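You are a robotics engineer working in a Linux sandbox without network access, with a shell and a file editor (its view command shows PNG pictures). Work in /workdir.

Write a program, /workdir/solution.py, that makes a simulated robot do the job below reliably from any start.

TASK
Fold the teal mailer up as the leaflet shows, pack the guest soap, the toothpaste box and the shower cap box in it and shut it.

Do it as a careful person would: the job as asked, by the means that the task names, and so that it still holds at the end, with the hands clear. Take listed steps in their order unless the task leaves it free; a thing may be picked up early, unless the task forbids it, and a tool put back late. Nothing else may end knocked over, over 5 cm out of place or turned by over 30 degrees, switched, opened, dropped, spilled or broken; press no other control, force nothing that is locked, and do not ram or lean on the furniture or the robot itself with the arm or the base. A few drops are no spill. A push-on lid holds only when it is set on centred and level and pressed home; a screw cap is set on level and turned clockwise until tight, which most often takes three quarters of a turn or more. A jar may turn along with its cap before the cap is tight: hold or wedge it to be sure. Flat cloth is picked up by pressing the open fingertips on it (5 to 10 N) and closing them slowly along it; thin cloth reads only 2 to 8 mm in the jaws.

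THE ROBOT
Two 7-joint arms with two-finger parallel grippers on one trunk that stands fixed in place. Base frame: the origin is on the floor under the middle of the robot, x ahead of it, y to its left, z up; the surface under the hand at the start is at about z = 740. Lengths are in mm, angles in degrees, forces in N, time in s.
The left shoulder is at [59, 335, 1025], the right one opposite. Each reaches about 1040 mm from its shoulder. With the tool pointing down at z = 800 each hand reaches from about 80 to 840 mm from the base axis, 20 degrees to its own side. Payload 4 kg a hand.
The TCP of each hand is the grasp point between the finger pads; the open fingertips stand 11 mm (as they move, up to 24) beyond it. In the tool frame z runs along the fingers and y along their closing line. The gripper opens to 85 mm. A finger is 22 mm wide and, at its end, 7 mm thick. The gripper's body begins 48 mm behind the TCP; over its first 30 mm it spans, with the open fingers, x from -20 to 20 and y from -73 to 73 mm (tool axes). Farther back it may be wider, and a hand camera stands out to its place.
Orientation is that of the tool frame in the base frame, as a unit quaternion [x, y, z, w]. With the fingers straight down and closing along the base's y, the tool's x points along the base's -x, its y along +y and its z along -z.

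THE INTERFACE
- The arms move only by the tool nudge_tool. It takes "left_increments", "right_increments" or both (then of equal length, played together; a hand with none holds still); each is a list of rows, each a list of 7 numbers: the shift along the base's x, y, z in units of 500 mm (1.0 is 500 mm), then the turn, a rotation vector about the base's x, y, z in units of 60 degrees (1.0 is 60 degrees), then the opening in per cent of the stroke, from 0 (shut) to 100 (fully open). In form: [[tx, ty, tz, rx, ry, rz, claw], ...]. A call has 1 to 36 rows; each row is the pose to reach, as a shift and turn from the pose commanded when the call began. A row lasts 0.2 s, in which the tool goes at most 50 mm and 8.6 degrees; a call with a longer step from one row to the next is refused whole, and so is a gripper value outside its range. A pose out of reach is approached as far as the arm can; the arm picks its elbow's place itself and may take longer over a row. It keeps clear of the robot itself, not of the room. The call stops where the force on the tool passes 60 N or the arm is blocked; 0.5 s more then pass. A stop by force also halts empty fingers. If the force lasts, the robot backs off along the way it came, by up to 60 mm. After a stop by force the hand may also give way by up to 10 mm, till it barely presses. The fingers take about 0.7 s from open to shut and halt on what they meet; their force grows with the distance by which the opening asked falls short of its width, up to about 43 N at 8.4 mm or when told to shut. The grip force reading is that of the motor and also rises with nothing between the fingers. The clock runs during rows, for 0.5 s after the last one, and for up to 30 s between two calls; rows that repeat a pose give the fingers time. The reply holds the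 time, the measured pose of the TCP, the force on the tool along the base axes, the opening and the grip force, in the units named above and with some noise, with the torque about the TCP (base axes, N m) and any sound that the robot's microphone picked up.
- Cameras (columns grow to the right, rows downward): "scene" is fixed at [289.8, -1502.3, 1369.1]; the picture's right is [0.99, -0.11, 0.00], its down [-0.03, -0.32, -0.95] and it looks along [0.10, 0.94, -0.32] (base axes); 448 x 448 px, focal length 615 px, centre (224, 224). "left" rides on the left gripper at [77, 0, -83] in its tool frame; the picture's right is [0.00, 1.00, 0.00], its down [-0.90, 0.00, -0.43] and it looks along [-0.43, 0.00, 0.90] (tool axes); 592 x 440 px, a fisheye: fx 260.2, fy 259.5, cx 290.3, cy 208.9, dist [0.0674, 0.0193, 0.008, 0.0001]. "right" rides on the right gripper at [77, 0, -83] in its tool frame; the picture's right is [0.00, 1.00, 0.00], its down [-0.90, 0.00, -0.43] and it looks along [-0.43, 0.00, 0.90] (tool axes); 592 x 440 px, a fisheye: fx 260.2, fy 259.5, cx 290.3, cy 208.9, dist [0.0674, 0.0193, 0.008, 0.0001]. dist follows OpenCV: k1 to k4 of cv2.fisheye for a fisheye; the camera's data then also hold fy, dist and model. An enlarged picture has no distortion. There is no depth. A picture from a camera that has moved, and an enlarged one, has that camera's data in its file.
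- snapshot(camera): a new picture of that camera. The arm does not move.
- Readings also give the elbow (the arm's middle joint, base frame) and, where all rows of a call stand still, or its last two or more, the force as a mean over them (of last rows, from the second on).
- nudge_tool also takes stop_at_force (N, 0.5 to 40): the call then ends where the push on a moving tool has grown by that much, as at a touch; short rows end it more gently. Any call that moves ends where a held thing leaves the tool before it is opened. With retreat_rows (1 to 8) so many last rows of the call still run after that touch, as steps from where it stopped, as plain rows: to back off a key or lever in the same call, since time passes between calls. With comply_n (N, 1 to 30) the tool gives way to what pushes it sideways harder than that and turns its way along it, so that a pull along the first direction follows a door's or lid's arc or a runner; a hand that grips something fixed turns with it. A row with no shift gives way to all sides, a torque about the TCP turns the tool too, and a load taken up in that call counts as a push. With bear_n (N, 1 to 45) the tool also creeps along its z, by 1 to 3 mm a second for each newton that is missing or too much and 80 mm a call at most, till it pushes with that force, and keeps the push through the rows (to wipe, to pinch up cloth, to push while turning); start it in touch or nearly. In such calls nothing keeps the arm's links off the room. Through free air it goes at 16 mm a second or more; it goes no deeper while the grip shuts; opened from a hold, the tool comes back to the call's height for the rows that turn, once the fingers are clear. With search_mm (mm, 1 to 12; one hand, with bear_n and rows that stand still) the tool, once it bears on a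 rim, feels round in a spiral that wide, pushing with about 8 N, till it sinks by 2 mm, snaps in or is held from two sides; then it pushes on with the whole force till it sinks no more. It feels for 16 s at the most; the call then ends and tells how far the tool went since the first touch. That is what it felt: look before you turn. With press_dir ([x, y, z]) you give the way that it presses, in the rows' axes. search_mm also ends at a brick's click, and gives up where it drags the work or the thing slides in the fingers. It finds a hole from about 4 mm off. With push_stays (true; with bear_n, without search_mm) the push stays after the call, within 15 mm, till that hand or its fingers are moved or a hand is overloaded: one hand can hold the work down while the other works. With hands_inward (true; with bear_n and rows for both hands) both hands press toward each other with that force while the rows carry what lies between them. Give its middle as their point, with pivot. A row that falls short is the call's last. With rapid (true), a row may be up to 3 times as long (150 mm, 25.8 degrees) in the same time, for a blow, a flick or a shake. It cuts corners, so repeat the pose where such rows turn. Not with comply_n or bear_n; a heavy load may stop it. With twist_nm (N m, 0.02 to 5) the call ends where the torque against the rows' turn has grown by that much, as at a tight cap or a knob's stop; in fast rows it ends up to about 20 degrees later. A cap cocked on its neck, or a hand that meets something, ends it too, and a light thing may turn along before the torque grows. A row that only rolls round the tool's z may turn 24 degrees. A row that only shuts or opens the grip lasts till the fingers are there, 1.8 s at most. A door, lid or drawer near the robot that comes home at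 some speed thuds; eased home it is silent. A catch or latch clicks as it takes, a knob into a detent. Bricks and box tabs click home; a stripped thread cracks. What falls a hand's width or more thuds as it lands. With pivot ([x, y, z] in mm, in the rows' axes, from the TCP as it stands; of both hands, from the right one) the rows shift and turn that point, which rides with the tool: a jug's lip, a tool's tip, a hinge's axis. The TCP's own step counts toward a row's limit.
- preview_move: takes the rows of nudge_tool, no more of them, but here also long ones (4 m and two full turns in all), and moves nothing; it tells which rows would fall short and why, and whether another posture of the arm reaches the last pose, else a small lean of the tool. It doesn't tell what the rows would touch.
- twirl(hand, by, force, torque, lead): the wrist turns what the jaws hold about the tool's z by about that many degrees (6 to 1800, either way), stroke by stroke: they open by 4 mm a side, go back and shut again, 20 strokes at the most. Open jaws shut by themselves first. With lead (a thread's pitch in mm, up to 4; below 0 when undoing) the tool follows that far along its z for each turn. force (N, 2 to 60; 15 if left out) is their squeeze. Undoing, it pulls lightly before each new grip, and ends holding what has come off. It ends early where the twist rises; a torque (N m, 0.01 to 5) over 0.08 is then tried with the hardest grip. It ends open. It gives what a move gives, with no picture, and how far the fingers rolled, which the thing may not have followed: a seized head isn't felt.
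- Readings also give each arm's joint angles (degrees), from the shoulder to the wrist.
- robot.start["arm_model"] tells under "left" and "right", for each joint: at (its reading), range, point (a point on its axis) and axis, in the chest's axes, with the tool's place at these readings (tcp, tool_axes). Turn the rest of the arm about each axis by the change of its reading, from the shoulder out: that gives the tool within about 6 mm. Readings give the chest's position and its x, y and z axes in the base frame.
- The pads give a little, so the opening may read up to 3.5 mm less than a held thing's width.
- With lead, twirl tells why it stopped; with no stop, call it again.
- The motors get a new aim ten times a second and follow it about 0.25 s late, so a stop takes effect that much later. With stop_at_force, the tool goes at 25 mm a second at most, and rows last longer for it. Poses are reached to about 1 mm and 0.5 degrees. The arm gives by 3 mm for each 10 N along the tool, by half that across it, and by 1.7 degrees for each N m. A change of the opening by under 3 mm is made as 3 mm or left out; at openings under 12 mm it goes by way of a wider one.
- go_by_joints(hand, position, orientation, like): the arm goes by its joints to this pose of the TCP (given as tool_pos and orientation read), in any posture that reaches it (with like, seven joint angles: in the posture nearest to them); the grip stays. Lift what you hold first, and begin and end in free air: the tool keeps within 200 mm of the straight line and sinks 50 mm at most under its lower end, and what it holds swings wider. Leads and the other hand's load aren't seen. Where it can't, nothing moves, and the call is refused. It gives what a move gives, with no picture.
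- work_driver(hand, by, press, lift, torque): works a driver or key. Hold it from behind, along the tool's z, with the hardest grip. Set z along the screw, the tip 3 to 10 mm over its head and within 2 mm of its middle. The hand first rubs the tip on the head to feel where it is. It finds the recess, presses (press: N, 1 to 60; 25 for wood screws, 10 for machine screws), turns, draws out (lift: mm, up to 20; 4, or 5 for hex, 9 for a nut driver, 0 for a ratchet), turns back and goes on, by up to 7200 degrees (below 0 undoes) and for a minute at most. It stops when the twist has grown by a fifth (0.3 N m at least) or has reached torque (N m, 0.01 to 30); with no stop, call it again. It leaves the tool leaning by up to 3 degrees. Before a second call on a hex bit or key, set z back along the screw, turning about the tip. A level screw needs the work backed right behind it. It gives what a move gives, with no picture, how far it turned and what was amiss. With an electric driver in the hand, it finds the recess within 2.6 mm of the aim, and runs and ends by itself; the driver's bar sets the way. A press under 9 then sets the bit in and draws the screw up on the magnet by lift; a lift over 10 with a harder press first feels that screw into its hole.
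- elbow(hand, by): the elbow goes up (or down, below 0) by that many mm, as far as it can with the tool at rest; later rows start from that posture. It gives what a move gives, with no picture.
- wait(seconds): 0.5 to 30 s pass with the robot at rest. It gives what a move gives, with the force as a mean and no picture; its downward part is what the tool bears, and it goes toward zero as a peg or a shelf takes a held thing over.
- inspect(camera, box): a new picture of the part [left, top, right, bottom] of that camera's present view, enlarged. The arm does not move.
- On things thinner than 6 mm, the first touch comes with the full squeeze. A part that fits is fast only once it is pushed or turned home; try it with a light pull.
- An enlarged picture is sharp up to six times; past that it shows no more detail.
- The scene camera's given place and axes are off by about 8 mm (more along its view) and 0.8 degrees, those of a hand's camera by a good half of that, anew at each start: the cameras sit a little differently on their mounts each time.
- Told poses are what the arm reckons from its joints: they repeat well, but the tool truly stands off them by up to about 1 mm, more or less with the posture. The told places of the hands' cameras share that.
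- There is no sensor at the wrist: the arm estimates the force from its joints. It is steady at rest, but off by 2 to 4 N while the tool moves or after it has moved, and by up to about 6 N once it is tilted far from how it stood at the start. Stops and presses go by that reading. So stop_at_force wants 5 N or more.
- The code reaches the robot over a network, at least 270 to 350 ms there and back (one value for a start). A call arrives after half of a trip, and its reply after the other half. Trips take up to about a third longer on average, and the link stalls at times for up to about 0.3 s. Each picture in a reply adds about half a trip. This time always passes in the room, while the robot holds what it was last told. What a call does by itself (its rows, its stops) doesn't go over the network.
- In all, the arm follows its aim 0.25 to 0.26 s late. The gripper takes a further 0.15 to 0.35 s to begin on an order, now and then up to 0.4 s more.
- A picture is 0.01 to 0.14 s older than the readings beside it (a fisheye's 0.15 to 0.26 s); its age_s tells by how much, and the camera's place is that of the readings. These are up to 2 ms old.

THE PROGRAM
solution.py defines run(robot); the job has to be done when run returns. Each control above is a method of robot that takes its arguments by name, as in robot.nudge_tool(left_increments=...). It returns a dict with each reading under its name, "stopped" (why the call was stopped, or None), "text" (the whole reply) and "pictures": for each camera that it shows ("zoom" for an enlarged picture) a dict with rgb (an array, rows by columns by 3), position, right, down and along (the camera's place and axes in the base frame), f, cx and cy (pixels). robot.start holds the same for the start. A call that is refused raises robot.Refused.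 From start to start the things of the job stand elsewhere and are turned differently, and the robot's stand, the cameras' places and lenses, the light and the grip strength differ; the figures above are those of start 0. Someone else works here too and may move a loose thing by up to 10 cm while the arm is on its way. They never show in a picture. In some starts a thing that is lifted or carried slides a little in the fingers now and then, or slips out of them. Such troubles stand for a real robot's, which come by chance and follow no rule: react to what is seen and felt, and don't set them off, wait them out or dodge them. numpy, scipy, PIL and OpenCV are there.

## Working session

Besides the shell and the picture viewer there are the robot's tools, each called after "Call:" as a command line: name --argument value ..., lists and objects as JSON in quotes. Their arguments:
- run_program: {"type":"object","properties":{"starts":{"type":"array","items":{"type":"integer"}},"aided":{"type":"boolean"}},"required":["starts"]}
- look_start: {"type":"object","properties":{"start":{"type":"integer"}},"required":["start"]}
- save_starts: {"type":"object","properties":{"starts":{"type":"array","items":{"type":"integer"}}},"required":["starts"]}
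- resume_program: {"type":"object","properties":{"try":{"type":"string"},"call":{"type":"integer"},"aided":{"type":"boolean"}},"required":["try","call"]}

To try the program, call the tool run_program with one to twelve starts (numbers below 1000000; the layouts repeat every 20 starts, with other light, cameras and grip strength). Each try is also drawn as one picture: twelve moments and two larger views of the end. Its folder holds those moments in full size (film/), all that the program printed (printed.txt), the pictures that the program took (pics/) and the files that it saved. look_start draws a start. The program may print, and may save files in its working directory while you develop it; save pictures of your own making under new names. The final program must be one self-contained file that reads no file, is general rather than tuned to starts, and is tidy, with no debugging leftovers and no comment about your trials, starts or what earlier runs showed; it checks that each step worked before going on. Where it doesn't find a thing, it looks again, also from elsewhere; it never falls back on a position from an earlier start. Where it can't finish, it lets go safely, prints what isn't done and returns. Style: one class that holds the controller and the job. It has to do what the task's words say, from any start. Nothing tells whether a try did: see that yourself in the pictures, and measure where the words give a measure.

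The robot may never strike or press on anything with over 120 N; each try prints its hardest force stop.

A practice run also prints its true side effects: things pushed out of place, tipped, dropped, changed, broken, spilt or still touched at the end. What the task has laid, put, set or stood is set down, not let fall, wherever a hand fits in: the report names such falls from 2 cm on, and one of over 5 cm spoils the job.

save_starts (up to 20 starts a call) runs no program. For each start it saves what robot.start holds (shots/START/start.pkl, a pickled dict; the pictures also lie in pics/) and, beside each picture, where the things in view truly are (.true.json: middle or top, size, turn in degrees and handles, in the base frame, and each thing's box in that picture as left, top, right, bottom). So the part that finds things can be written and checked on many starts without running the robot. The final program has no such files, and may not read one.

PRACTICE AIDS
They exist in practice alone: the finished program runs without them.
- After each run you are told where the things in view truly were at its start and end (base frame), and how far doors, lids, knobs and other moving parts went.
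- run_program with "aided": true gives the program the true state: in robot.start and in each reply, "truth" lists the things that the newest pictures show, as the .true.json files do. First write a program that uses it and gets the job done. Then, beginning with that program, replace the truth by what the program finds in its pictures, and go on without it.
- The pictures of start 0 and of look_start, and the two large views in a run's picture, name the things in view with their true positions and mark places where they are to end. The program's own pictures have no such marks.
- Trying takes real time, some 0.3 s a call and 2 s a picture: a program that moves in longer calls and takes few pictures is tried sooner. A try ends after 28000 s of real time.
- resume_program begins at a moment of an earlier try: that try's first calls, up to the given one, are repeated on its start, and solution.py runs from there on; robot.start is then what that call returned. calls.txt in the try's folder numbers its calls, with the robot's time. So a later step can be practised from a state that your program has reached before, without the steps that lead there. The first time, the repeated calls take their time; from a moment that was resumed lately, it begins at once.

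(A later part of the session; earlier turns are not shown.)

```bash
cd /workdir && cat src/a_head.py src/b_motion.py
```

```text
"""Fold the teal mailer, pack the soap, the toothpaste and the shower cap in it and shut it.

Work axes: u to the robot's right, v ahead, z up from the table; mm and degrees.
Mailer axes: the origin is the middle of its base, v points to the lid.
A hand's pose is [u, v, z, heading, lean_u, lean_v, gap]: the point between its fingertips, its
turn about the fingers (0: camera toward +v), the lean of its wrist and its opening.
In mailer axes each hand counts u toward its own side, so that one stroke serves both hands.
"""
import re

import cv2
import numpy as np
from scipy.ndimage import map_coordinates
from scipy.optimize import least_squares
from scipy.spatial.transform import Rotation
from scipy.stats import siegelslopes

RIGHT, LEFT = 1, -1
HANDS = {RIGHT: 'right', LEFT: 'left'}
TO_BASE = np.array([[0., 1, 0], [-1, 0, 0], [0, 0, 1]])
TABLE = np.array([0., 0, 740])
SHOULDER = np.array([335., 59, 285])
HALF_CARD = 1.4
FRONT, BACK, INNER, OUTER = (0, -1, 0), (0, 1, 0), (-1, 0, 0), (1, 0, 0)
SOAP, CAP, PASTE = 'guest soap', 'shower cap box', 'toothpaste box'
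SIZES = {SOAP: (68, 44, 18), CAP: (56, 42, 17), PASTE: (88, 26, 18)}
CELL = 4
GRID = np.dstack(np.meshgrid(np.arange(-700., 700, CELL), np.arange(0., 1000, CELL)))


def vec(*values):
    return np.array(values, float)


def wrap(angle):
    return (angle + 180) % 360 - 180


def turn(*vector):
    return cv2.Rodrigues(np.radians(vec(*vector)))[0]


def placed(place, points):
    """Points of a thing that lies at place = (u, v, turn), in work axes."""
    points = np.array(points, float)
    points[..., :2] = points[..., :2] @ turn(0, 0, place[2])[:2, :2].T + place[:2]
    return points


def tool_axes(heading, lean_u, lean_v):
    return turn(-lean_v, lean_u, 0) @ turn(0, 0, heading + 90) @ np.diag([1., -1, -1])


def tip_length(gap):
    """How far the fingertips stand beyond the TCP at this opening."""
    return np.sqrt(57.5 ** 2 - (gap / 2 - 5.7) ** 2) - 33


def disc(radius):
    return cv2.getStructuringElement(cv2.MORPH_ELLIPSE, (2 * int(radius) + 1,) * 2)


def distance_to(mask):
    return cv2.distanceTransform(np.uint8(mask == 0), cv2.DIST_L2, cv2.DIST_MASK_PRECISE)


def cut_blank():
    """The mailer's panels: name -> (parent, point on its crease, points round its outline)."""
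    def whole(half):
        return half + [(-u, v) for u, v in half[::-1]]

    def outline(corners):
        ends = zip(np.array(corners), np.roll(corners, -1, axis=0))
        return np.vstack([np.linspace([*a, 0], [*b, 0], int(np.hypot(*b - a) / 7) + 1, False)
                          for a, b in ends])

    ear = [(95, 57), (145, 57), (145, 99), (120, 113), (95, 115.5)]
    wing = [(87, 120.5), (100, 123), (112, 129), (125, 140), (135, 153), (142, 165), (142, 199),
            (87, 218.5)]
    panels = {
        'base': (None, (0, 0), whole([(98.3, -54.5), (98.3, 54.5)])),
        'front': ('base', (0, -54.5), whole([(95, -54.5), (95, -117)])),
        'back': ('base', (0, 54.5), whole([(95, 54.5), (95, 117.6)])),
        'lid': ('back', (0, 117.6), whole([(87, 117.6), (87, 223.4)])),
        'flap': ('lid', (0, 223.4), whole([(83, 223.4), (83, 261), (77, 277), (61, 283)]))}
    for side in (1, -1):
        for name, parent, crease, corners in [
                ('front_ear', 'front', 95, [(u, -v) for u, v in ear]),
                ('back_ear', 'back', 95, ear),
                ('wing', 'lid', 87, wing),
                ('outer', 'base', 98.3, [(98.3, -56), (161.3, -56), (161.3, 56), (98.3, 56)]),
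                ('top', ('outer', side), 161.3, [(161.3, -53), (168, -53), (168, 53), (161.3, 53)]),
                ('inner', ('top', side), 168, [(168, -52), (229.5, -49), (229.5, 49), (168, 52)])]:
            panels[name, side] = parent, (side * crease, 0), [(side * u, v) for u, v in corners]
    return {name: (parent, vec(*crease, 0), outline(corners))
            for name, (parent, crease, corners) in panels.items()}


PANELS = cut_blank()


def panel_frames(fold):
    """Each panel's turn and shift in mailer axes, given the angles of the creases."""
    frames = {'base': (np.eye(3), vec(0, 0, HALF_CARD))}
    for name, (parent, crease, _) in PANELS.items():
        if parent:
            bend = turn(*np.sign([crease[1], -crease[0], 0]) * fold.get(name, 0))
            axes, shift = frames[parent]
            frames[name] = axes @ bend, shift + axes @ (crease - bend @ crease)
    return frames


def on_panel(fold, name, *point):
    """Where a point of the flat blank gets to; its z counts toward the inner face."""
    axes, shift = panel_frames(fold)[name]
    return axes @ point + shift


class MailerJob:
    """Controller, sight and the steps of the job. A move or look that fails raises RuntimeError."""

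    def __init__(self, robot):
        self.robot = robot
        self.reading = robot.start
        self.sent = {hand: self.measured(hand, 60 * hand) for hand in HANDS}
        self.aim = dict(self.sent)
        self.rows = []
        self.clicks = 0
        self.holds = {}
        self.carrying = False
        self.mounts = {hand: np.zeros(6) for hand in HANDS}
        self.views = []
        self.place = vec(0, 0, 0)
        self.fold = dict.fromkeys(PANELS, 0.)
        self.items = {}
        self.packed = set()
        self.edge = self.free = self.far = self.middle = None

    # ---------------------------------------------------------------- moving

    def measured(self, hand, near_heading, gap=None):
        name = HANDS[hand]
        axes = TO_BASE.T @ Rotation.from_quat(self.reading[name + '_orientation']).as_matrix()
        gap = min(85, self.reading[name + '_width']) if gap is None else gap
        up = -axes[:, 2]
        lean = up[:2] / (np.hypot(*up[:2]) + 1e-9) * np.degrees(np.arccos(min(1, up[2])))
        camera = turn(-lean[1], lean[0], 0).T @ axes[:, 0]
        heading = near_heading + wrap(np.degrees(np.arctan2(-camera[0], camera[1])) - near_heading)
        tcp = TO_BASE.T @ (self.reading[name + '_tool_pos'] - TABLE)
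        return np.r_[tcp + tip_length(gap) * axes[:, 2], heading, lean, gap]

    @staticmethod
    def change(start, end):
        """The shift of the TCP and the rotation vector from one pose to another."""
        a, b = tool_axes(*start[3:6]), tool_axes(*end[3:6])
        shift = end[:3] - tip_length(end[6]) * b[:, 2] - start[:3] + tip_length(start[6]) * a[:, 2]
        return shift, Rotation.from_matrix(b @ a.T).as_rotvec(degrees=True)

    @staticmethod
    def ease(hand, pose):
        """How far a nearly upright pose lies inside the arm's reach and the wrist's range."""
        wrist = pose[:3] - 325 * tool_axes(*pose[3:6])[:, 2]
        reach = np.linalg.norm(wrist - SHOULDER * [hand, 1, 1])
        bearing = np.degrees(np.arctan2(SHOULDER[0] - hand * wrist[0], wrist[1] - SHOULDER[1]))
        return min(reach - 265, 722 - reach, 150 - abs(hand * pose[3] - bearing))

    def side(self, hand):
        """The side of the mailer that lies toward this hand."""
        return hand if abs(wrap(self.place[2])) < 90 else -hand

    def pose(self, hand, at=None, heading=None, lean=None, gap=None, z=None, by=0, pad=None):
        """A pose given in mailer axes, in work axes; what is left out stays as it is.

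        With pad, the tip of the finger on that side goes to the point, not the middle of the two.
        """
        mirror = vec(self.side(hand), 1, 1)
        axes = turn(0, 0, self.place[2]) * mirror
        pose = self.aim[hand].copy()
        if at is not None:
            pose[:3] = placed(self.place, mirror * at)
        if heading is not None:
            pose[3] = wrap(mirror[0] * heading + self.place[2] - 15 * hand) + 15 * hand
        if lean is not None:
            pose[4:6] = axes[:2, :2] @ lean
        if gap is not None:
            pose[6] = gap
        if z is not None:
            pose[2] = z
        if pad is not None:
            closing = tool_axes(*pose[3:6])[:, 1]
            pose[:3] -= np.sign(closing @ axes @ pad) * closing * pose[6] / 2
        pose[:3] += axes @ (by * np.ones(3))
        return pose

    def to(self, hand, *args, speed=200, **kwargs):
        self.glide({hand: self.pose(hand, *args, **kwargs)}, speed)

    def glide(self, goals, speed=200):
        """Queue the rows that take one hand or both straight to poses in work axes."""
        count = 1
        for hand, goal in goals.items():
            way = goal - self.aim[hand]
            lean = np.hypot(*way[4:6])
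            count = max(count, np.linalg.norm(way[:3]) / (.2 * speed), abs(way[3]) / 18)
            if lean > .01 or np.linalg.norm(way[:3]) > .01 or abs(way[6]) > .01:
                count = max(count, np.hypot(abs(way[3]) + lean / 2, lean) / 8)
        count = int(np.ceil(count))
        start, self.aim = self.aim, {**self.aim, **goals}
        self.rows += [{hand: start[hand] + (self.aim[hand] - start[hand]) * (k + 1) / count
                       for hand in HANDS} for k in range(count)]

    def dwell(self, seconds):
        self.rows += [self.aim] * round(seconds / .2)

    def grip(self, hand, gap):
        """Queue a change of the opening with the arm at rest."""
        pose = self.aim[hand].copy()
        pose[:3] += (tip_length(gap) - tip_length(pose[6])) * tool_axes(*pose[3:6])[:, 2]
        pose[6] = gap
        self.glide({hand: pose})
        self.dwell(.6)

    def increments(self, hand):
        rows = []
        for row in self.rows[:36]:
            shift, twist = self.change(self.sent[hand], row[hand])
            if np.linalg.norm(twist) > 120:
                break
            opening = np.clip(row[hand][6] / .85, 0, 100)
            rows.append(np.r_[TO_BASE @ shift / 500, TO_BASE @ twist / 60, opening].tolist())
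        return rows

    def send(self, **options):
        """Play the queued rows. Card that springs off a finger stops a call; the rest follows."""
        stops = 0
        while self.rows:
            hands = [hand for hand in HANDS
                     if any(abs(row[hand] - self.sent[hand]).max() > 1e-6 for row in self.rows[:36])]
            if not hands:
                self.reading = self.robot.wait(seconds=max(.5, .2 * len(self.rows[:36])))
                self.rows = self.rows[36:]
                continue
            moves = {HANDS[hand] + '_increments': self.increments(hand) for hand in hands}
            count = min(map(len, moves.values()))
            rows, self.rows, goal, self.aim = self.rows, [], self.aim, self.sent
            self.reading = self.robot.nudge_tool(
                **{name: move[:count] for name, move in moves.items()}, **options)
            text, why = self.reading['text'], self.reading['stopped']
            self.clicks += text.count('click')
            if not why and 'out of reach' not in text:
                self.sent, self.rows, self.aim = rows[count - 1], rows[count:], goal
                continue
            number = re.search(r'row (\d+)', why or text)
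            last = min(int(number[1]), count) - 1 if number else count - 1
            self.aim = self.sent = {**rows[last], **{
                hand: self.measured(hand, rows[last][hand][3], rows[last][hand][6]) for hand in hands}}
            stops += 1
            if stops > 5 or (why and (self.carrying or 'left the tool' not in why)):
                raise RuntimeError(why or 'a pose is out of reach')
            rest = rows[last if why else last + 1:]
            if rest:
                self.glide(rest[0], 100)
                self.rows, self.aim = self.rows + rest[1:], goal

    def withdraw(self, *hands):
        """Raise hands to their own sides, from where their cameras see the mailer."""
        goals = {hand: vec(np.clip(self.place[0], -90, 90) + 135 * hand,
                           np.clip(self.place[1], 400, 560), 270, -60 * hand, 0, 0, 85)
                 for hand in hands}
        if any(abs(goals[hand] - self.aim[hand]).max() > 20 for hand in hands):
            self.glide({hand: self.pose(hand, z=max(250, self.aim[hand][2])) for hand in hands})
            self.glide(goals)
```

```bash
cd /workdir && cat src/c_sight.py src/d_job.py; cat dev/mk dev/wrap.py dev/lg
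```

```text
    # ---------------------------------------------------------------- seeing

    @staticmethod
    def sort_colours(hand, picture):
        """A hand camera's picture as masks of table, card and items, with the camera's data."""
        rgb = cv2.GaussianBlur(np.float32(picture['rgb']), (0, 0), .7)
        red, green, blue = np.log(rgb + 12).transpose(2, 0, 1)
        a, b = red - green, green - blue
        teal = (a < -.25) & (b - a > .27) & (b > -.2)
        wood = (a > .15) & (b > .2) & (abs(a - b) < .3) & (rgb[..., 0] > 60)
        if wood.sum() < 2000:
            raise RuntimeError('the table is not in view')
        a, b, light = (layer - np.median(layer[wood]) for layer in (a, b, green))
        table = (a > -.2) & (a + b > -.33) & (abs(a - b) < .22) & (light > -1.3)
        colours = {SOAP: (a - b > .28) & (a > -.15), CAP: (b - a > .45) & (b > .25),
                   PASTE: (a + b < -.38) & (abs(a - b) < .25) & (light > -.15) & ~teal}
        votes = {'mailer': np.float32(teal) - table}
        for name, mask in colours.items():
            mask = cv2.morphologyEx(np.uint8(mask), cv2.MORPH_CLOSE, disc(2))
            votes[name] = np.where(mask, 1, -np.float32(table | teal))
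        depth = np.where(teal, .5 - distance_to(~teal), distance_to(teal) - .5)
        return {'hand': hand, 'lens': picture, 'table': table, 'votes': votes,
                'outside': cv2.GaussianBlur(depth, (0, 0), .8), 'to_table': distance_to(table),
                'origin': TO_BASE.T @ (picture['position'] - TABLE),
                'axes': TO_BASE.T @ np.transpose([picture[k] for k in ('right', 'down', 'along')])}

    def view(self, hand):
        self.send()
        name = HANDS[hand]
        return self.sort_colours(hand, self.robot.snapshot(camera=name)['pictures'][name])

    def project(self, view, points):
        mount, lens = self.mounts[view['hand']], view['lens']
        rays = ((points - view['origin']) @ view['axes'] - mount[:3]) @ turn(*mount[3:])
        off = np.hypot(rays[..., :1], rays[..., 1:2]) + 1e-9
        angle = np.minimum(np.arctan2(off, rays[..., 2:]), 1.5)
        bent = angle * np.polyval([*lens['dist'][::-1], 1], angle ** 2)
        return rays[..., :2] / off * bent * [lens['f'], lens['fy']] + [lens['cx'], lens['cy']]

    def from_above(self, view, layer, z=0):
        """A layer of a view, laid on the grid of the table."""
        pixels = self.project(view, np.dstack([GRID, np.full(GRID.shape[:2], z)]))
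        return cv2.remap(np.float32(layer), np.float32(pixels), None, cv2.INTER_LINEAR)

    @staticmethod
    def paint(shape, polygons):
        mask = np.zeros(shape[:2], np.uint8)
        for polygon in polygons:
            cv2.fillPoly(mask, [np.int32(np.round(polygon * 16))], 1, shift=4)
        return mask

    def footprint(self, faces):
        return self.paint(GRID.shape, [(face[:, :2] - GRID[0, 0]) / CELL for face in faces])

    def silhouette(self, view, faces):
        pixels = self.project(view, np.vstack(faces))
        ends = np.cumsum([len(face) for face in faces])[:-1]
        return self.paint(view['table'].shape, np.split(pixels, ends))

    def agreement(self, views, name, faces):
        """The pixels of a thing's colour that these faces cover, less those that show no such thing."""
        masks = [self.silhouette(view, faces) for view in views]
        return sum(cv2.mean(view['votes'][name], mask)[0] * cv2.countNonZero(mask)
                   for view, mask in zip(views, masks))

    @staticmethod
    def climb(score, values, steps, halvings):
        best = score(values)
        for level in range(halvings + 1):
            for _ in range(12):
                before = best
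                for step in np.vstack([np.diag(steps), -np.diag(steps)]) / 2 ** level:
                    trial = score(values + step)
                    if trial > best:
                        values, best = values + step, trial
                if best == before:
                    break
        return values, best

    @staticmethod
    def mailer_faces(place, fold):
        spin = turn(0, 0, place[2])
        return [PANELS[name][2] @ (spin @ axes).T + spin @ shift + [place[0], place[1], 0]
                for name, (axes, shift) in panel_frames(fold).items()]

    def rim(self, view, gate):
        """The outline points that this view shows against the table, and their offset to the seen face."""
        faces = self.mailer_faces(self.place, self.fold)
        normals = np.vstack([np.tile(turn(0, 0, self.place[2]) @ axes[:, 2], (len(face), 1))
                             for face, (axes, _) in zip(faces, panel_frames(self.fold).values())])
        points = np.vstack(faces)
        offsets = HALF_CARD * normals * np.sign(((view['origin'] - points) * normals).sum(1))[:, None]
        body = cv2.morphologyEx(self.silhouette(view, faces), cv2.MORPH_CLOSE, disc(3))
        pixels = self.project(view, points).T[::-1]
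        inner = map_coordinates(cv2.erode(body, disc(2)), pixels, order=0, cval=1)
        outside = map_coordinates(view['outside'], pixels, order=1, cval=99)
        to_table = map_coordinates(view['to_table'], pixels, order=1, cval=99)
        chosen = (inner == 0) & (abs(outside) < gate) & (to_table < 4 + np.maximum(0, -outside))
        return chosen, offsets[chosen]

    def refine(self, views, creases=(), calibrate=False):
        """Fit the mailer's outline: its place, these creases and, at will, the cameras' mounts."""
        def errors(values):
            self.place = values[1:4].copy()
            self.fold.update(zip(creases, values[4:]))
            if calibrate:
                self.mounts = dict(zip(HANDS, values[-12:].reshape(2, 6).copy()))
            points = np.vstack(self.mailer_faces(self.place, self.fold))
            off = np.concatenate([
                map_coordinates(view['outside'], self.project(view, points[chosen] + offsets).T[::-1],
                                order=1, mode='nearest', output=float)
                for view, (chosen, offsets) in zip(views, rims)]) - values[0]
            return np.r_[off / (1 + (off / gate * 3) ** 2) ** .25, (values - prior) / spread]

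        prior = np.r_[0, self.place, [self.fold[name] for name in creases], [0] * 12 * calibrate]
        spread = np.r_[.3, 10, 10, 5, [10] * len(creases), [4, 4, 4, .5, .5, .5] * 2 * calibrate]
        values = prior
        for gate in (16, 8, 4, 2.5) if calibrate else (6, 3):
            rims = [self.rim(view, gate) for view in views]
            values = least_squares(errors, values, x_scale=spread, max_nfev=12).x
            errors(values)
        return sum(chosen.sum() for chosen, _ in rims)

    def misfit(self, views):
        """The share of the mailer's silhouette by which it differs from what is seen."""
        wrong = area = 0
        for view in views:
            mask = self.silhouette(view, self.mailer_faces(self.place, self.fold))
            votes, away = view['votes']['mailer'], distance_to(mask)
            wrong += ((votes < 0) & (cv2.erode(mask, disc(3)) > 0)).sum()
            wrong += ((votes > 0) & (away > 3) & (away < 30)).sum()
            area += ((votes > 0) & (mask > 0)).sum()
        return wrong / max(area, 1) if area > 1500 else 1.

    def track(self, views, ranges):
        """Find the mailer near where it was, and the angle of each given crease within its range."""
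        def score(values):
            faces = self.mailer_faces(values, {**self.fold, **dict(zip(ranges, values[3:]))})
            return self.agreement(views, 'mailer', faces) - abs(values - expected)[3:].sum()

        values = expected = np.r_[self.place, [self.fold[name] for name in ranges]]
        for steps in ([16, 16, 6] + [0] * len(ranges), [4, 4, 2] + [6] * len(ranges)):
            for k, (low, high) in enumerate(ranges.values(), 3):
                values = max((np.r_[values[:k], angle, values[k + 1:]]
                              for angle in (values[k], *range(low, high + 1, 8))), key=score)
            values, _ = self.climb(score, values, steps, 2)
        self.place = values[:3]
        self.fold.update(zip(ranges, values[3:]))
        return self.refine(views, list(ranges)) > 25 and self.misfit(views) < .1

    def find_blank(self, views):
        """Search the whole table for the flat blank."""
        votes = np.clip(sum(self.from_above(view, view['votes']['mailer']) for view in views), -1, 1)
        half, best = 300 // CELL, []
        for angle in range(-180, 180, 4):
            faces = self.mailer_faces(vec(0, 0, angle), {})
            shape = self.paint((2 * half + 1,) * 2, [face[:, :2] / CELL + half for face in faces])
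            match = cv2.matchTemplate(np.pad(votes, half), np.float32(shape), cv2.TM_CCORR)
            _, score, _, (column, row) = cv2.minMaxLoc(match)
            best.append((score, *GRID[row, column], angle))
        self.place = vec(*max(best)[1:])

    @staticmethod
    def item_faces(place, size, floor=0):
        ring = vec((-1, -1), (1, -1), (1, 1), (-1, 1)) * size[:2] / 2
        low, high = (placed(place, np.c_[ring, [z] * 4]) for z in (floor, floor + size[2]))
        return [high] + [vec(low[k - 1], low[k], high[k], high[k - 1]) for k in range(4)]

    def find_item(self, views, name, floor=0):
        """An item's place and its size as it lies, or None if these views don't show it."""
        length, width, height = SIZES[name]
        votes = sum(self.from_above(view, view['votes'][name], floor + height) for view in views)
        blobs = cv2.morphologyEx(np.uint8(votes > .3), cv2.MORPH_OPEN, disc(1))
        count, labels, stats, _ = cv2.connectedComponentsWithStats(blobs)
        found, best = None, .5
        for label in range(1, count):
            if not .3 < stats[label, cv2.CC_STAT_AREA] * CELL ** 2 / (length * width) < 2.6:
                continue
            blob = labels == label
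            ring = abs(distance_to(blob) - 4) < 1.5
            if (votes[ring] < 0).mean() < .35:
                continue
            middle, sides, angle = cv2.minAreaRect(np.float32(GRID[blob]))
            guess = vec(*middle, angle + 90 * (sides[0] < sides[1]))
            fits = []
            for size, trust in (((length, width, height), 1), ((length, height, width), .92)):
                place, score = self.climb(
                    lambda at: self.agreement(views, name, self.item_faces(at, size, floor)),
                    guess, [4, 4, 6], 3)
                fits.append((score * trust, place, size))
            _, place, size = max(fits, key=lambda fit: fit[0])
            faces = self.item_faces(place, size, floor)
            share = max(cv2.mean(view['votes'][name], self.silhouette(view, faces))[0] for view in views)
            if share > best:
                found, best = (place, size), share
        return found

    def map_table(self, views):
        """Find the table's near edge, its free top and how far the room behind the mailer goes."""
        table = np.uint8(sum(self.from_above(view, view['table']) > .5 for view in views) > 0)
        table = cv2.morphologyEx(table, cv2.MORPH_OPEN, disc(2))
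        blank = cv2.dilate(self.footprint(self.mailer_faces(self.place, {})), disc(3))
        columns = np.nonzero((abs(GRID[0, :, 0]) < 430) & table.any(0))[0]
        rows = table.argmax(0)[columns]
        bare = blank[:, columns].cumsum(0)[rows, range(len(rows))] == 0
        if bare.sum() < 30:
            raise RuntimeError("the table's edge is not in view")
        u, v = GRID[rows[bare], columns[bare]].T
        self.edge = np.poly1d(tuple(siegelslopes(v - CELL / 2, u)))
        things = [face for item in self.items.values() for face in self.item_faces(*item)]
        top = table | blank | cv2.dilate(self.footprint(things), disc(3))
        depth = GRID[..., 1] - self.edge(GRID[..., 0])
        self.free = (cv2.morphologyEx(top, cv2.MORPH_CLOSE, disc(6)) > 0) & (depth > 0)
        ends = GRID[self.free & (abs(depth - 150) < CELL)][:, 0]
        self.middle = float(np.clip(ends.min() + 480, 30, 80))
        behind = ~self.free & (depth > 200) & (abs(GRID[..., 0] - self.middle) < 320)
        self.far = GRID[behind][:, 1].min(initial=GRID[-1, 0, 1])

    def survey(self):
        """Look at the table from several sides, which also tells how the cameras sit on the hands."""
        views = []
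        for spread in (0, 70):
            for u, v, z, heading in ((190, 420, 320, 170), (200, 520, 300, 80), (180, 590, 300, 0),
                                     (140, 480, 270, -70)):
                self.glide({hand: vec((u + spread) * hand, v, z, heading * hand, 0, 0, 85)
                            for hand in HANDS})
                views += [self.view(hand) for hand in HANDS]
            self.views = views = views[-8:]
            self.find_blank(views)
            seen = self.refine(views, calibrate=True) > 300 and self.misfit(views) < .05
            found = {name: self.find_item(views, name) for name in SIZES}
            self.items.update({name: item for name, item in found.items() if item})
            if seen and len(self.items) == len(SIZES):
                self.map_table(views)
                return True
        return False

    def run(self):
        self.survey()


def run(robot):
    MailerJob(robot).run()
#!/usr/bin/env python3
"""dev/mk final | dev/mk [last=N] [from=RUN:STEP] [say=1] [cap=S]; lines '#> tag' in src become self.say(tag) with say=1"""
import sys,glob,re,pickle,zlib,base64,os
os.chdir('/workdir'); o=dict(a.split('=') for a in sys.argv[1:] if '=' in a)
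s=''.join(open(f).read() for f in sorted(glob.glob('src/*.py')))
clean=re.sub(r' *#> .*\n','',s); open('dev/main.py','w').write(clean)
if 'final' in sys.argv: open('solution.py','w').write(clean); sys.exit()
s=re.sub(r'#> (.*)\n',r"self.say('\1')\n",s) if o.get('say') else clean
st,first,n='',0,0
if 'from' in o:
    r,first=o['from'].split(':'); d=glob.glob(f'runs/{r}*')[0]; b=open(f'{d}/state{first}.pkl','rb').read(); n=pickle.loads(b)[0]; st=base64.b64encode(zlib.compress(b)).decode(); print('resume',d,'call',n)
open('solution.py','w').write(s+f"\nSTATE={st!r}; FIRST={first}; LAST={o.get('last',99)}; CALL0={n}; TCAP={o.get('cap',1300)}\n"+open('dev/wrap.py').read())

import pickle, time, traceback, builtins
from PIL import Image
_log = open('log.txt', 'w')
def print(*a): _log.write(' '.join(map(str, a)) + '\n'); _log.flush()
def fmt(v, d=0): return '(' + ','.join('%.*f' % (d, x) for x in v) + ')'
TN = {'front wall': 'front', 'back wall': 'back', 'lid': 'lid', 'tuck flap': 'flap'}
for _s, _n in ((1, 'right'), (-1, 'left')):
    for _a, _b in (('front ear', 'front_ear'), ('back ear', 'back_ear'), ('outer wall', 'outer'), ('wall top', 'top'), ('inner wall', 'inner'), ('lid wing', 'wing')): TN[_n+' '+_a] = (_b, _s)
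def short(k): return k if isinstance(k, str) else ''.join(w[0] for w in k[0].split('_')) + '+-'[k[1] < 0]
class Halt(BaseException): pass
class Spy:
    def __init__(s, r): s.r = r; s.start = r.start; s.Refused = r.Refused; s.n = CALL0; s.T = {}; s.t0 = time.time()
    def __getattr__(s, name):
        def call(**k):
            s.n += 1
            if s.n > CALL0+700 or time.time()-s.t0 > 3000: raise Halt('cap')
            o = getattr(s.r, name)(**k)
            if o.get('time', 0) > s.start['time']+TCAP: raise Halt('time cap')
            if name != 'snapshot': s.T = {}
            for t in o.get('truth') or []: s.T[t['name']] = t
            if name == 'nudge_tool':
                for l in o['text'].split('\n'):
                    if l.strip() and not l.startswith(('left_', 'right_', 'time', 'chest', 'left joints', 'right joints', 'hardest', 'stops so')): print('   !%d' % s.n, l[:150])
                for h in ('left', 'right'):
                    if h+'_increments' not in k: continue
                    q = np.array(o[h+'_joint angles']); e = o[h+'_elbow']; f = np.linalg.norm(o[h+'_wrist_force'])
                    if e[2] < 1130 or abs(e[1]) > 540 or (abs(q) > vec(165, 120, 165, 142, 165, 114, 168)).any() or q[5] < 8: print('   ?%d' % s.n, h, 'elbow', fmt(e), 'q', fmt(q))
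                    if f > 30: print('   ?%d' % s.n, h, 'force', fmt(o[h+'_wrist_force']))
            return o
        return call
KEEP = ('mounts', 'place', 'fold', 'items', 'packed', 'edge', 'free', 'far', 'middle', 'holds', 'sent', 'aim', 'clicks')
class Dev(MailerJob):
    def state(self): return {k: getattr(self, k) for k in KEEP}
    def view(self, hand):
        v = super().view(hand); n = 'p%03d' % self.robot.n
        pickle.dump(dict(hand=hand, pic=dict(v['lens']), truth=self.robot.T, state={k: x for k, x in self.state().items() if k != 'free'}), open(n+'.pkl', 'wb')); return v
    def true(self):
        T = self.robot.T; out = ''
        if 'teal mailer' in T:
            m = T['teal mailer']; d = self.place - vec(-m['centre'][1], m['centre'][0], m['yaw']+90); d[2] = wrap(d[2])
            out += ' err' + fmt(d, 1) + (' tilt%s' % m['tilt'] if m['tilt'] else '')
        for n, k in TN.items():
            t = T.get('teal mailer '+n)
            if t and not (abs(t['now']-self.fold[k]) < 4 and min(abs(t['now']), abs(t['now']-90)) < 4): out += ' %s=%.0f/%.0f' % (short(k), t['now'], self.fold[k])
        return out
    def say(self, tag):
        self.send(); o = self.reading
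        print('  ', tag, '#%d' % self.robot.n, *['%s%s F%s w%.0f g%.0f' % (n[0].upper(), fmt(turn(0, 0, -self.place[2]) @ (self.measured(h, 0)[:3]-[*self.place[:2], 0])*[self.side(h), 1, 1]), fmt(o[n+'_wrist_force']), o[n+'_width'], o[n+'_grip_force']) for h, n in HANDS.items() if self.aim[h][2] < 245], self.true())
    def track(self, views, ranges):
        ok = super().track(views, ranges); print('  look #%d' % self.robot.n, '' if ok else 'FAILED', fmt(self.place), 'mis%.3f' % self.misfit(views), self.true()); return ok
    def find_item(self, views, name, floor=0):
        f = super().find_item(views, name, floor); t = self.robot.T.get(name); out = 'None'
        if f:
            out = fmt(f[0]) + ('' if f[1] == SIZES[name] else ' ON SIDE')
            if t: d = f[0]-vec(-t['centre'][1], t['centre'][0], t['yaw']+90); d[2] = wrap(2*d[2])/2; out += ' err'+fmt(d, 1)+' z%.0f/%.0f' % (t['centre'][2]-749, floor) + (' tilt%s' % t['tilt'] if t.get('tilt') else '')
        print('  item #%d' % self.robot.n, name.split()[-2 if name != SOAP else -1], out); return f
    def survey(self):
        t = time.process_time(); ok = super().survey()
        print('  survey', ok, fmt(self.place), self.true(), 'mis%.3f' % self.misfit(self.views), 'edge', self.edge is not None and fmt(self.edge.c, 3), 'far', self.far, 'mid', self.middle, 'cpu%.0f' % (time.process_time()-t)); return ok
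    def attempt(self, what, *a, **k):
        self.k = getattr(self, 'k', -1) + 1
        if self.k < FIRST: return True
        if self.k > LAST: raise Halt('last')
        self.send(); pickle.dump((self.robot.n, self.state()), open('state%d.pkl' % self.k, 'wb'))
        print('STEP', self.k, what, '#%d t=%.0f real=%.0f' % (self.robot.n, self.reading['time'], time.time()-self.robot.t0)); return super().attempt(what, *a, **k)
def run(robot):
    j = Dev(Spy(robot))
    if STATE:
        import zlib, base64
        j.__dict__.update(pickle.loads(zlib.decompress(base64.b64decode(STATE)))[1])
    try: j.run()
    except Halt as e: print('HALT', e)
    except Exception: print(traceback.format_exc())
    print('END #%d t=%.0f real=%.0f' % (j.robot.n, j.reading['time'], time.time()-j.robot.t0), time.strftime('%H:%M:%S'))
#!/bin/sh
cd /workdir; date +%H:%M; sed -E 's/ [a-z]*=-?1\b//g; s/ ([lr](be|fe|iw|ow|wt)|bw|fw)=(8[6-9]|9[0-3])\b//g' $(dev/last $1)/log.txt | head -70 | cut -c1-220; tail -1 $(dev/last $1)/calls.txt | cut -c1-40
```

```bash
cd /workdir && cat dev/ctl.py | head -120; for f in s1 s2; do echo "=== $f"; cat dev/$f.py; done
```

```text
import numpy as np, cv2, pickle, time
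from scipy.spatial.transform import Rotation as Rot
from PIL import Image
_log = open('log.txt', 'w')
def print(*a):
    _log.write(' '.join(map(str, a)) + '\n'); _log.flush()
A = lambda *v: np.array(v, float)
def sind(a): return np.sin(np.radians(a))
def cosd(a): return np.cos(np.radians(a))
def rot(*v): return Rot.from_rotvec(np.ravel(v), degrees=True).as_matrix()
def fmt(v, d=0): return '(' + ','.join('%.*f' % (d, x) for x in v) + ')'
def ext(w): return np.sqrt(57.5**2-(w/2-5.7)**2)-33
def ori(h, lu, lv): return rot(-lv, lu, 0) @ rot(0, 0, h+90) @ np.diag([1., -1, -1])
B = rot(0, 0, -90); Z0 = A(0, 0, 740)
R, L = 1, -1
NAME = {R: 'right', L: 'left'}
def sym(p): return p+[(-u,v) for u,v in p[::-1]]
PAN={'base':(None,(0,0),sym([(98.3,-54.5),(98.3,54.5)])),
 'front':('base',(0,-54.5),sym([(95,-54.5),(95,-117)])),
 'back':('base',(0,54.5),sym([(95,54.5),(95,117.6)])),
 'lid':('back',(0,117.6),sym([(87,117.6),(87,223.4)])),
 'flap':('lid',(0,223.4),sym([(83,223.4),(83,261),(77,277),(61,283)]))}
for s,n in((1,'R'),(-1,'L')):
    for k,par,h,p in[('fe','front',95,[(95,-57),(145,-57),(145,-99),(120,-113),(95,-115.5)]),('be','back',95,[(95,57),(145,57),(145,99),(120,113),(95,115.5)]),
      ('out','base',98.3,[(98.3,-56),(161.3,-56),(161.3,56),(98.3,56)]),('top','out'+n,161.3,[(161.3,-53),(168,-53),(168,53),(161.3,53)]),
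      ('in','top'+n,168,[(168,-52),(229.5,-49),(229.5,49),(168,52)]),
      ('wing','lid',87,[(87,120.5),(100,123),(112,129),(125,140),(135,153),(142,165),(142,199),(87,218.5)])]:
        PAN[k+n]=(par,(s*h,0),[(s*u,v) for u,v in p])
def frames(ang):
    F={}
    for n,(par,h,p) in PAN.items():
        if par is None: F[n]=(np.eye(3),A(0,0,1.4)); continue
        h=A(*h,0); d=h/np.linalg.norm(h); r=rot(np.cross(d,[0,0,1])*ang.get(n,ang.get(n[:-1],0)))
        Q,t=F[par]; F[n]=(Q@r,t+Q@(h-r@h))
    return F
def on(ang,n,u,v,z=0):
    Q,t=frames(ang)[n]; return Q@A(u,v,z)+t

class Ctl:
    def __init__(self, robot):
        self.r = robot; self.s = robot.start; self.T = {}
        self.F = A(0, 0, 0); self.flip = 1; self.rows = []; self.sent = {}; self.aim = {}
        for h in (R, L):
            q = self.measured(h)
            if q[6] < 5 or self.s[NAME[h]+'_grip_force'] > 15: 
                q[:3] += (ext(0)-ext(q[6]))*ori(*q[3:6])[:, 2]; q[6] = 0
            self.sent[h] = self.aim[h] = q
    def measured(self, h, gap=None):
        Q = B.T @ Rot.from_quat(self.s[NAME[h]+'_orientation']).as_matrix()
        gap = min(85, self.s[NAME[h]+'_width']) if gap is None else gap
        up = -Q[:, 2]; r = np.hypot(*up[:2]); lean = up[:2]/(r+1e-9)*np.degrees(np.arctan2(r, up[2]))
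        x = rot(-lean[1], lean[0], 0).T @ Q[:, 0]
        hd = np.degrees(np.arctan2(x[1], x[0])) - 90
        ref = self.sent[h][3] if h in self.sent else 35*h
        hd = (hd - ref + 180) % 360 - 180 + ref
        return np.r_[B.T @ (self.s[NAME[h]+'_tool_pos'] - Z0) + ext(gap)*Q[:, 2], hd, lean, gap]
    def tcp(self, q):
        Q = ori(*q[3:6]); return q[:3] - ext(q[6])*Q[:, 2], Q
    def W(self, h, q):
        s = h*self.flip; q = np.array(q, float) * [s, 1, 1, s, s, 1, 1]; M = rot(0, 0, self.F[2])[:2, :2]
        return np.r_[M @ q[:2] + self.F[:2], q[2], (q[3]+self.F[2]-15*h+180) % 360-180+15*h, M @ q[4:6], q[6]]
    def M(self, h, q):
        h = h*self.flip
        M = rot(0, 0, -self.F[2])[:2, :2]
        return np.r_[M @ (q[:2]-self.F[:2]), q[2], q[3]-self.F[2], M @ q[4:6], q[6]] * [h, 1, 1, h, h, 1, 1]
    def pose(self, h, p=None, hd=None, lean=None, gap=None, by=None, z=None):
        q = self.M(h, self.aim[h])
        if p is not None: q[:3] = p
        if z is not None: q[2] = z
        if by is not None: q[:3] += by
        if hd is not None: q[3] = hd
        if lean is not None: q[4:6] = lean
        if gap is not None: q[6] = gap
        return self.W(h, q)
    def to(self, h, *a, v=200, **k): self.both({h: self.pose(h, *a, **k)}, v)
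    def both(self, goal, v=200):
        n = 1
        for h, q in goal.items():
            d = q - self.aim[h]
            n = max(n, np.linalg.norm(d[:3])/(v*.2))
        n = int(np.ceil(n))
        for _ in range(200):
            rows = [{h: np.r_[(self.aim[h] + (goal.get(h, self.aim[h])-self.aim[h])*k/n)] for h in (R, L)} for k in range(n+1)]
            ok = True
            for h in goal:
                T = [self.tcp(r[h]) for r in rows]
                for (p, P), (q, Q) in zip(T, T[1:]):
                    if np.linalg.norm(q-p) > 48 or np.degrees(Rot.from_matrix(Q@P.T).magnitude()) > 8.2: ok = False
            if ok: break
            n += 1
        self.rows += rows[1:]; self.aim = dict(rows[-1])
    def dwell(self, t): self.rows += [dict(self.aim)]*int(round(t/.2))
    def grip(self, h, gap):
        q = self.aim[h].copy(); q[:3] += (ext(gap)-ext(q[6]))*ori(*q[3:6])[:, 2]; q[6] = gap
        self.aim = {**self.aim, h: q}; self.rows.append(dict(self.aim))
    def send(self, tag=None, **kw):
        ok = True
        while self.rows:
            self.calls = getattr(self, 'calls', 0) + 1
            if self.calls > 150 or self.s['time'] > self.r.start['time'] + 400: raise RuntimeError('cap')
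            rows = self.rows[:36]
            hands = [h for h in (R, L) if any(abs(r[h]-self.sent[h]).max() > 1e-6 for r in rows)]
            if not hands:
                self.s = self.r.wait(seconds=max(.5, .2*len(rows))); self.rows = self.rows[36:]; continue
            args = {}
            for h in hands:
                p0, Q0 = self.tcp(self.sent[h]); out = []
                for r in rows:
                    p, Q = self.tcp(r[h]); w = Rot.from_matrix(Q@Q0.T).as_rotvec(degrees=True)
                    if np.linalg.norm(w) > 120: break
                    out.append([float(x) for x in np.r_[B@(p-p0)/500, B@w/60, np.clip(r[h][6]/.85, 0, 100)]])
                args[NAME[h]+'_increments'] = out
            n = min(map(len, args.values())); rows = rows[:n]
            self.s = self.r.nudge_tool(**{k: a[:n] for k, a in args.items()}, **kw)
            why = self.s['stopped']; self.sent = dict(rows[-1]); rest = self.rows[n:]
            for l in self.s['text'].split('\n'):
                if not l.startswith(('left_', 'right_', 'time', 'chest', 'stopped', 'left joints', 'right joints', 'hardest')) and l.strip() and 'reach' not in l: print('  TEXT', l[:150])
            if 'out of reach' in self.s['text']:
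                print('  SHORT', [l[:260] for l in self.s['text'].split('\n') if 'reach' in l or 'row' in l]); why = why or 'short'
                self.shorts = getattr(self, 'shorts', 0) + 1
=== s1
def drag(b, goal):
    for k in range(2):
        b.frame(); F = b.F.copy()
        b.to(L, (0, 0, 40), hd=0, lean=(0, 0), gap=85); b.to(L, z=12); b.dwell(.2); b.to(L, z=-4, v=40)
        n = int(max(np.linalg.norm(goal[:2]-F[:2])/(14 if k == 0 else 6), abs(goal[2]-F[2])/5))+1
        for i in range(1, n+1):
            b.F = F+(goal-F)*i/n; b.to(L, (0, 0, -4), hd=0)
        b.dwell(.4); b.to(L, z=30); b.send('drag')
    b.frame()
def backwall(b):
    hk = dict(hd=90, lean=(55, 10), gap=0)
    b.both({L: b.pose(L, (0, -104, 14)), R: b.pose(R, (112, 254, 60), **hk)}); b.to(R, z=12)
    b.to(L, z=-4, v=30); b.send('seesaw'); b.view('v_seesaw', 260, (0, 80, 60))
    b.to(R, (62, 254, 12), v=100); b.send('under')
    b.to(L, z=6, v=25); b.to(L, z=25); b.send('rest')
    b.to(L, (55, 0, 25), hd=90, lean=(30, -8), gap=0); b.to(L, z=10); b.dwell(.2); b.to(L, z=-4, v=40); b.send('hold')
    def hook(a, u=62, v=254): return on({'back': a}, 'flap', u, v, -np.interp(a, [0, 90], [24, 8]))
    for a in range(15, 76, 10): b.to(R, hook(a))
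    b.send('a75')
    for a in range(65, 24, -10): b.to(R, hook(a))
    b.send('a25')
    b.to(L, z=25); b.to(L, (190, 0, 25), lean=(32, 0), gap=70); b.dwell(.4); b.to(L, z=10); b.dwell(.2); b.to(L, z=-8, v=40); b.send('hold2'); b.frame()
    for a in range(35, 126, 10): b.to(R, hook(a))
    b.send('a125')
    for a in (130, 134, 138, 142): b.to(R, hook(a)); b.send('a%d' % a)
    b.view('v_over', 260)
    b.dwell(3)
    for a in range(130, 59, -10): b.to(R, hook(a))
    b.send('rel')
def run(robot):
    b = Ctl(robot); b.say()
    b.both({R: A(300, 450, 250, 90, 0, 0, 0), L: A(-50, 500, 200, 0, 0, 0, 85)}); b.send('ready')
    drag(b, A(50, 365+76, 0))
    backwall(b)
=== s2
def frontwall(b):
    F = b.F.copy(); goal = A(0, 490, 0)
    b.to(L, z=0)
    b.both({R: b.pose(R, (130, 130, 200))})
    n = int(np.linalg.norm(goal[:2]-F[:2])/10)+1
    for i in range(1, n+1):
        b.F = F+(goal-F)*i/n; b.to(L, (190, 6, 0), hd=90, lean=(32, 0))
    b.dwell(.4); b.to(L, z=40); b.send('dragged'); b.frame()
    b.both({L: b.pose(L, (60, -60, 60), hd=45, lean=(5, -20), gap=0), R: b.pose(R, (130, 60, 200), lean=(40, -15))})
    b.both({L: b.pose(L, (30, -145, 40), hd=0, lean=(0, -45)), R: b.pose(R, (30, 70, 195))})
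    b.to(L, z=10)
    for a in (70, 62, 53):
        b.to(R, on({'back': a}, 'flap', 30, 250, 8), v=100)
    b.send('tilt')
    b.to(L, (30, -110, 10), v=100); b.send('under')
    for a in (60, 70, 80, 88): b.to(R, on({'back': a}, 'flap', 30, 250, 8), v=100)
    b.send('rest')
    b.to(R, (90, 0, 150), hd=180, lean=(10, -10), gap=85); b.to(R, (55, 15, 60), lean=(0, 0)); b.to(R, z=10); b.dwell(.2); b.to(R, z=-12, v=40); b.send('hold'); b.frame()
    def hook(a): b.to(L, on({'front': a}, 'front', 35, -np.interp(a, [10, 50], [108, 102]), -np.interp(a, [0, 48, 90, 146], [12, 12, 8, 3])), lean=(np.interp(a, [20, 110], [0, 20]), -45))
    for a in (20, 30, 40, 50, 60): hook(a)
    b.send('a60')
    for a in (70, 80, 90, 100, 110, 120, 130, 140, 148, 156): hook(a)
    b.send('a156')
    b.dwell(3); b.send('held')
    for a in (140, 130, 120, 110, 100, 90, 70): hook(a)
    b.send('rel')
    b.both({L: b.pose(L, (55, -90, 100), lean=(15, -30)), R: b.pose(R, z=90)})
    b.both({L: b.pose(L, (55, -58, 100), hd=-90, lean=(15, 0), gap=50), R: b.pose(R, (190, 20, 90), lean=(48, 8), gap=0)}); b.frame()
    b.to(L, (55, -54.5, 36)); b.grip(L, 0); b.dwell(.6); b.send('gripped')
    b.to(L, by=(0, 0, -2)); b.send('pressed'); b.frame()
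def ears(b, h, bw):
    b.to(h, (190, 95, 22), hd=180, lean=(48, 8), gap=0); b.to(h, (133, 92, 18)); b.send('behind')
    for p, lean in [((130, 74, 20), (48, 8)), ((131, 54, 24), (48, 0)), ((120, 36, 26), (45, -10)), ((102, 28, 28), (35, -16)), ((86, 29, 28), (22, -18)), ((74, 35, 27), (12, -18)), ((66, 46, 25), (5, -18))]:
        b.to(h, p, lean=lean, v=100); b.send('be')
    b.dwell(3); b.send()
    b.to(h, (80, 25, 30), v=100); b.to(h, (110, 0, 40), v=100); b.to(h, (130, -20, 90), lean=(5, 0)); b.send('be rel')
    b.to(h, (130, -85, 90)); b.to(h, (127, -78, 32))
    for p in [(131, -53), (127, -36), (114, -23), (95, -17), (78, -23), (68, -34)]:
        b.to(h, (*p, 32), v=100); b.send('fe')
    b.dwell(3); b.send()
    b.to(h, (76, -22, 40), v=100); b.to(h, (85, -17, 90), v=100); b.send('fe rel')
def run(robot):
    b = Ctl(robot); b.frame(); b.say()
    b.sent[L] = b.aim[L] = b.W(L, (190, 6, -8, 90, 32, 0, 70))
    frontwall(b)
    ears(b, R, 70)
    b.to(R, (200, -25, 120)); b.send('end'); b.view('v_ears', 200); b.snap('right', 'r_ears')
```

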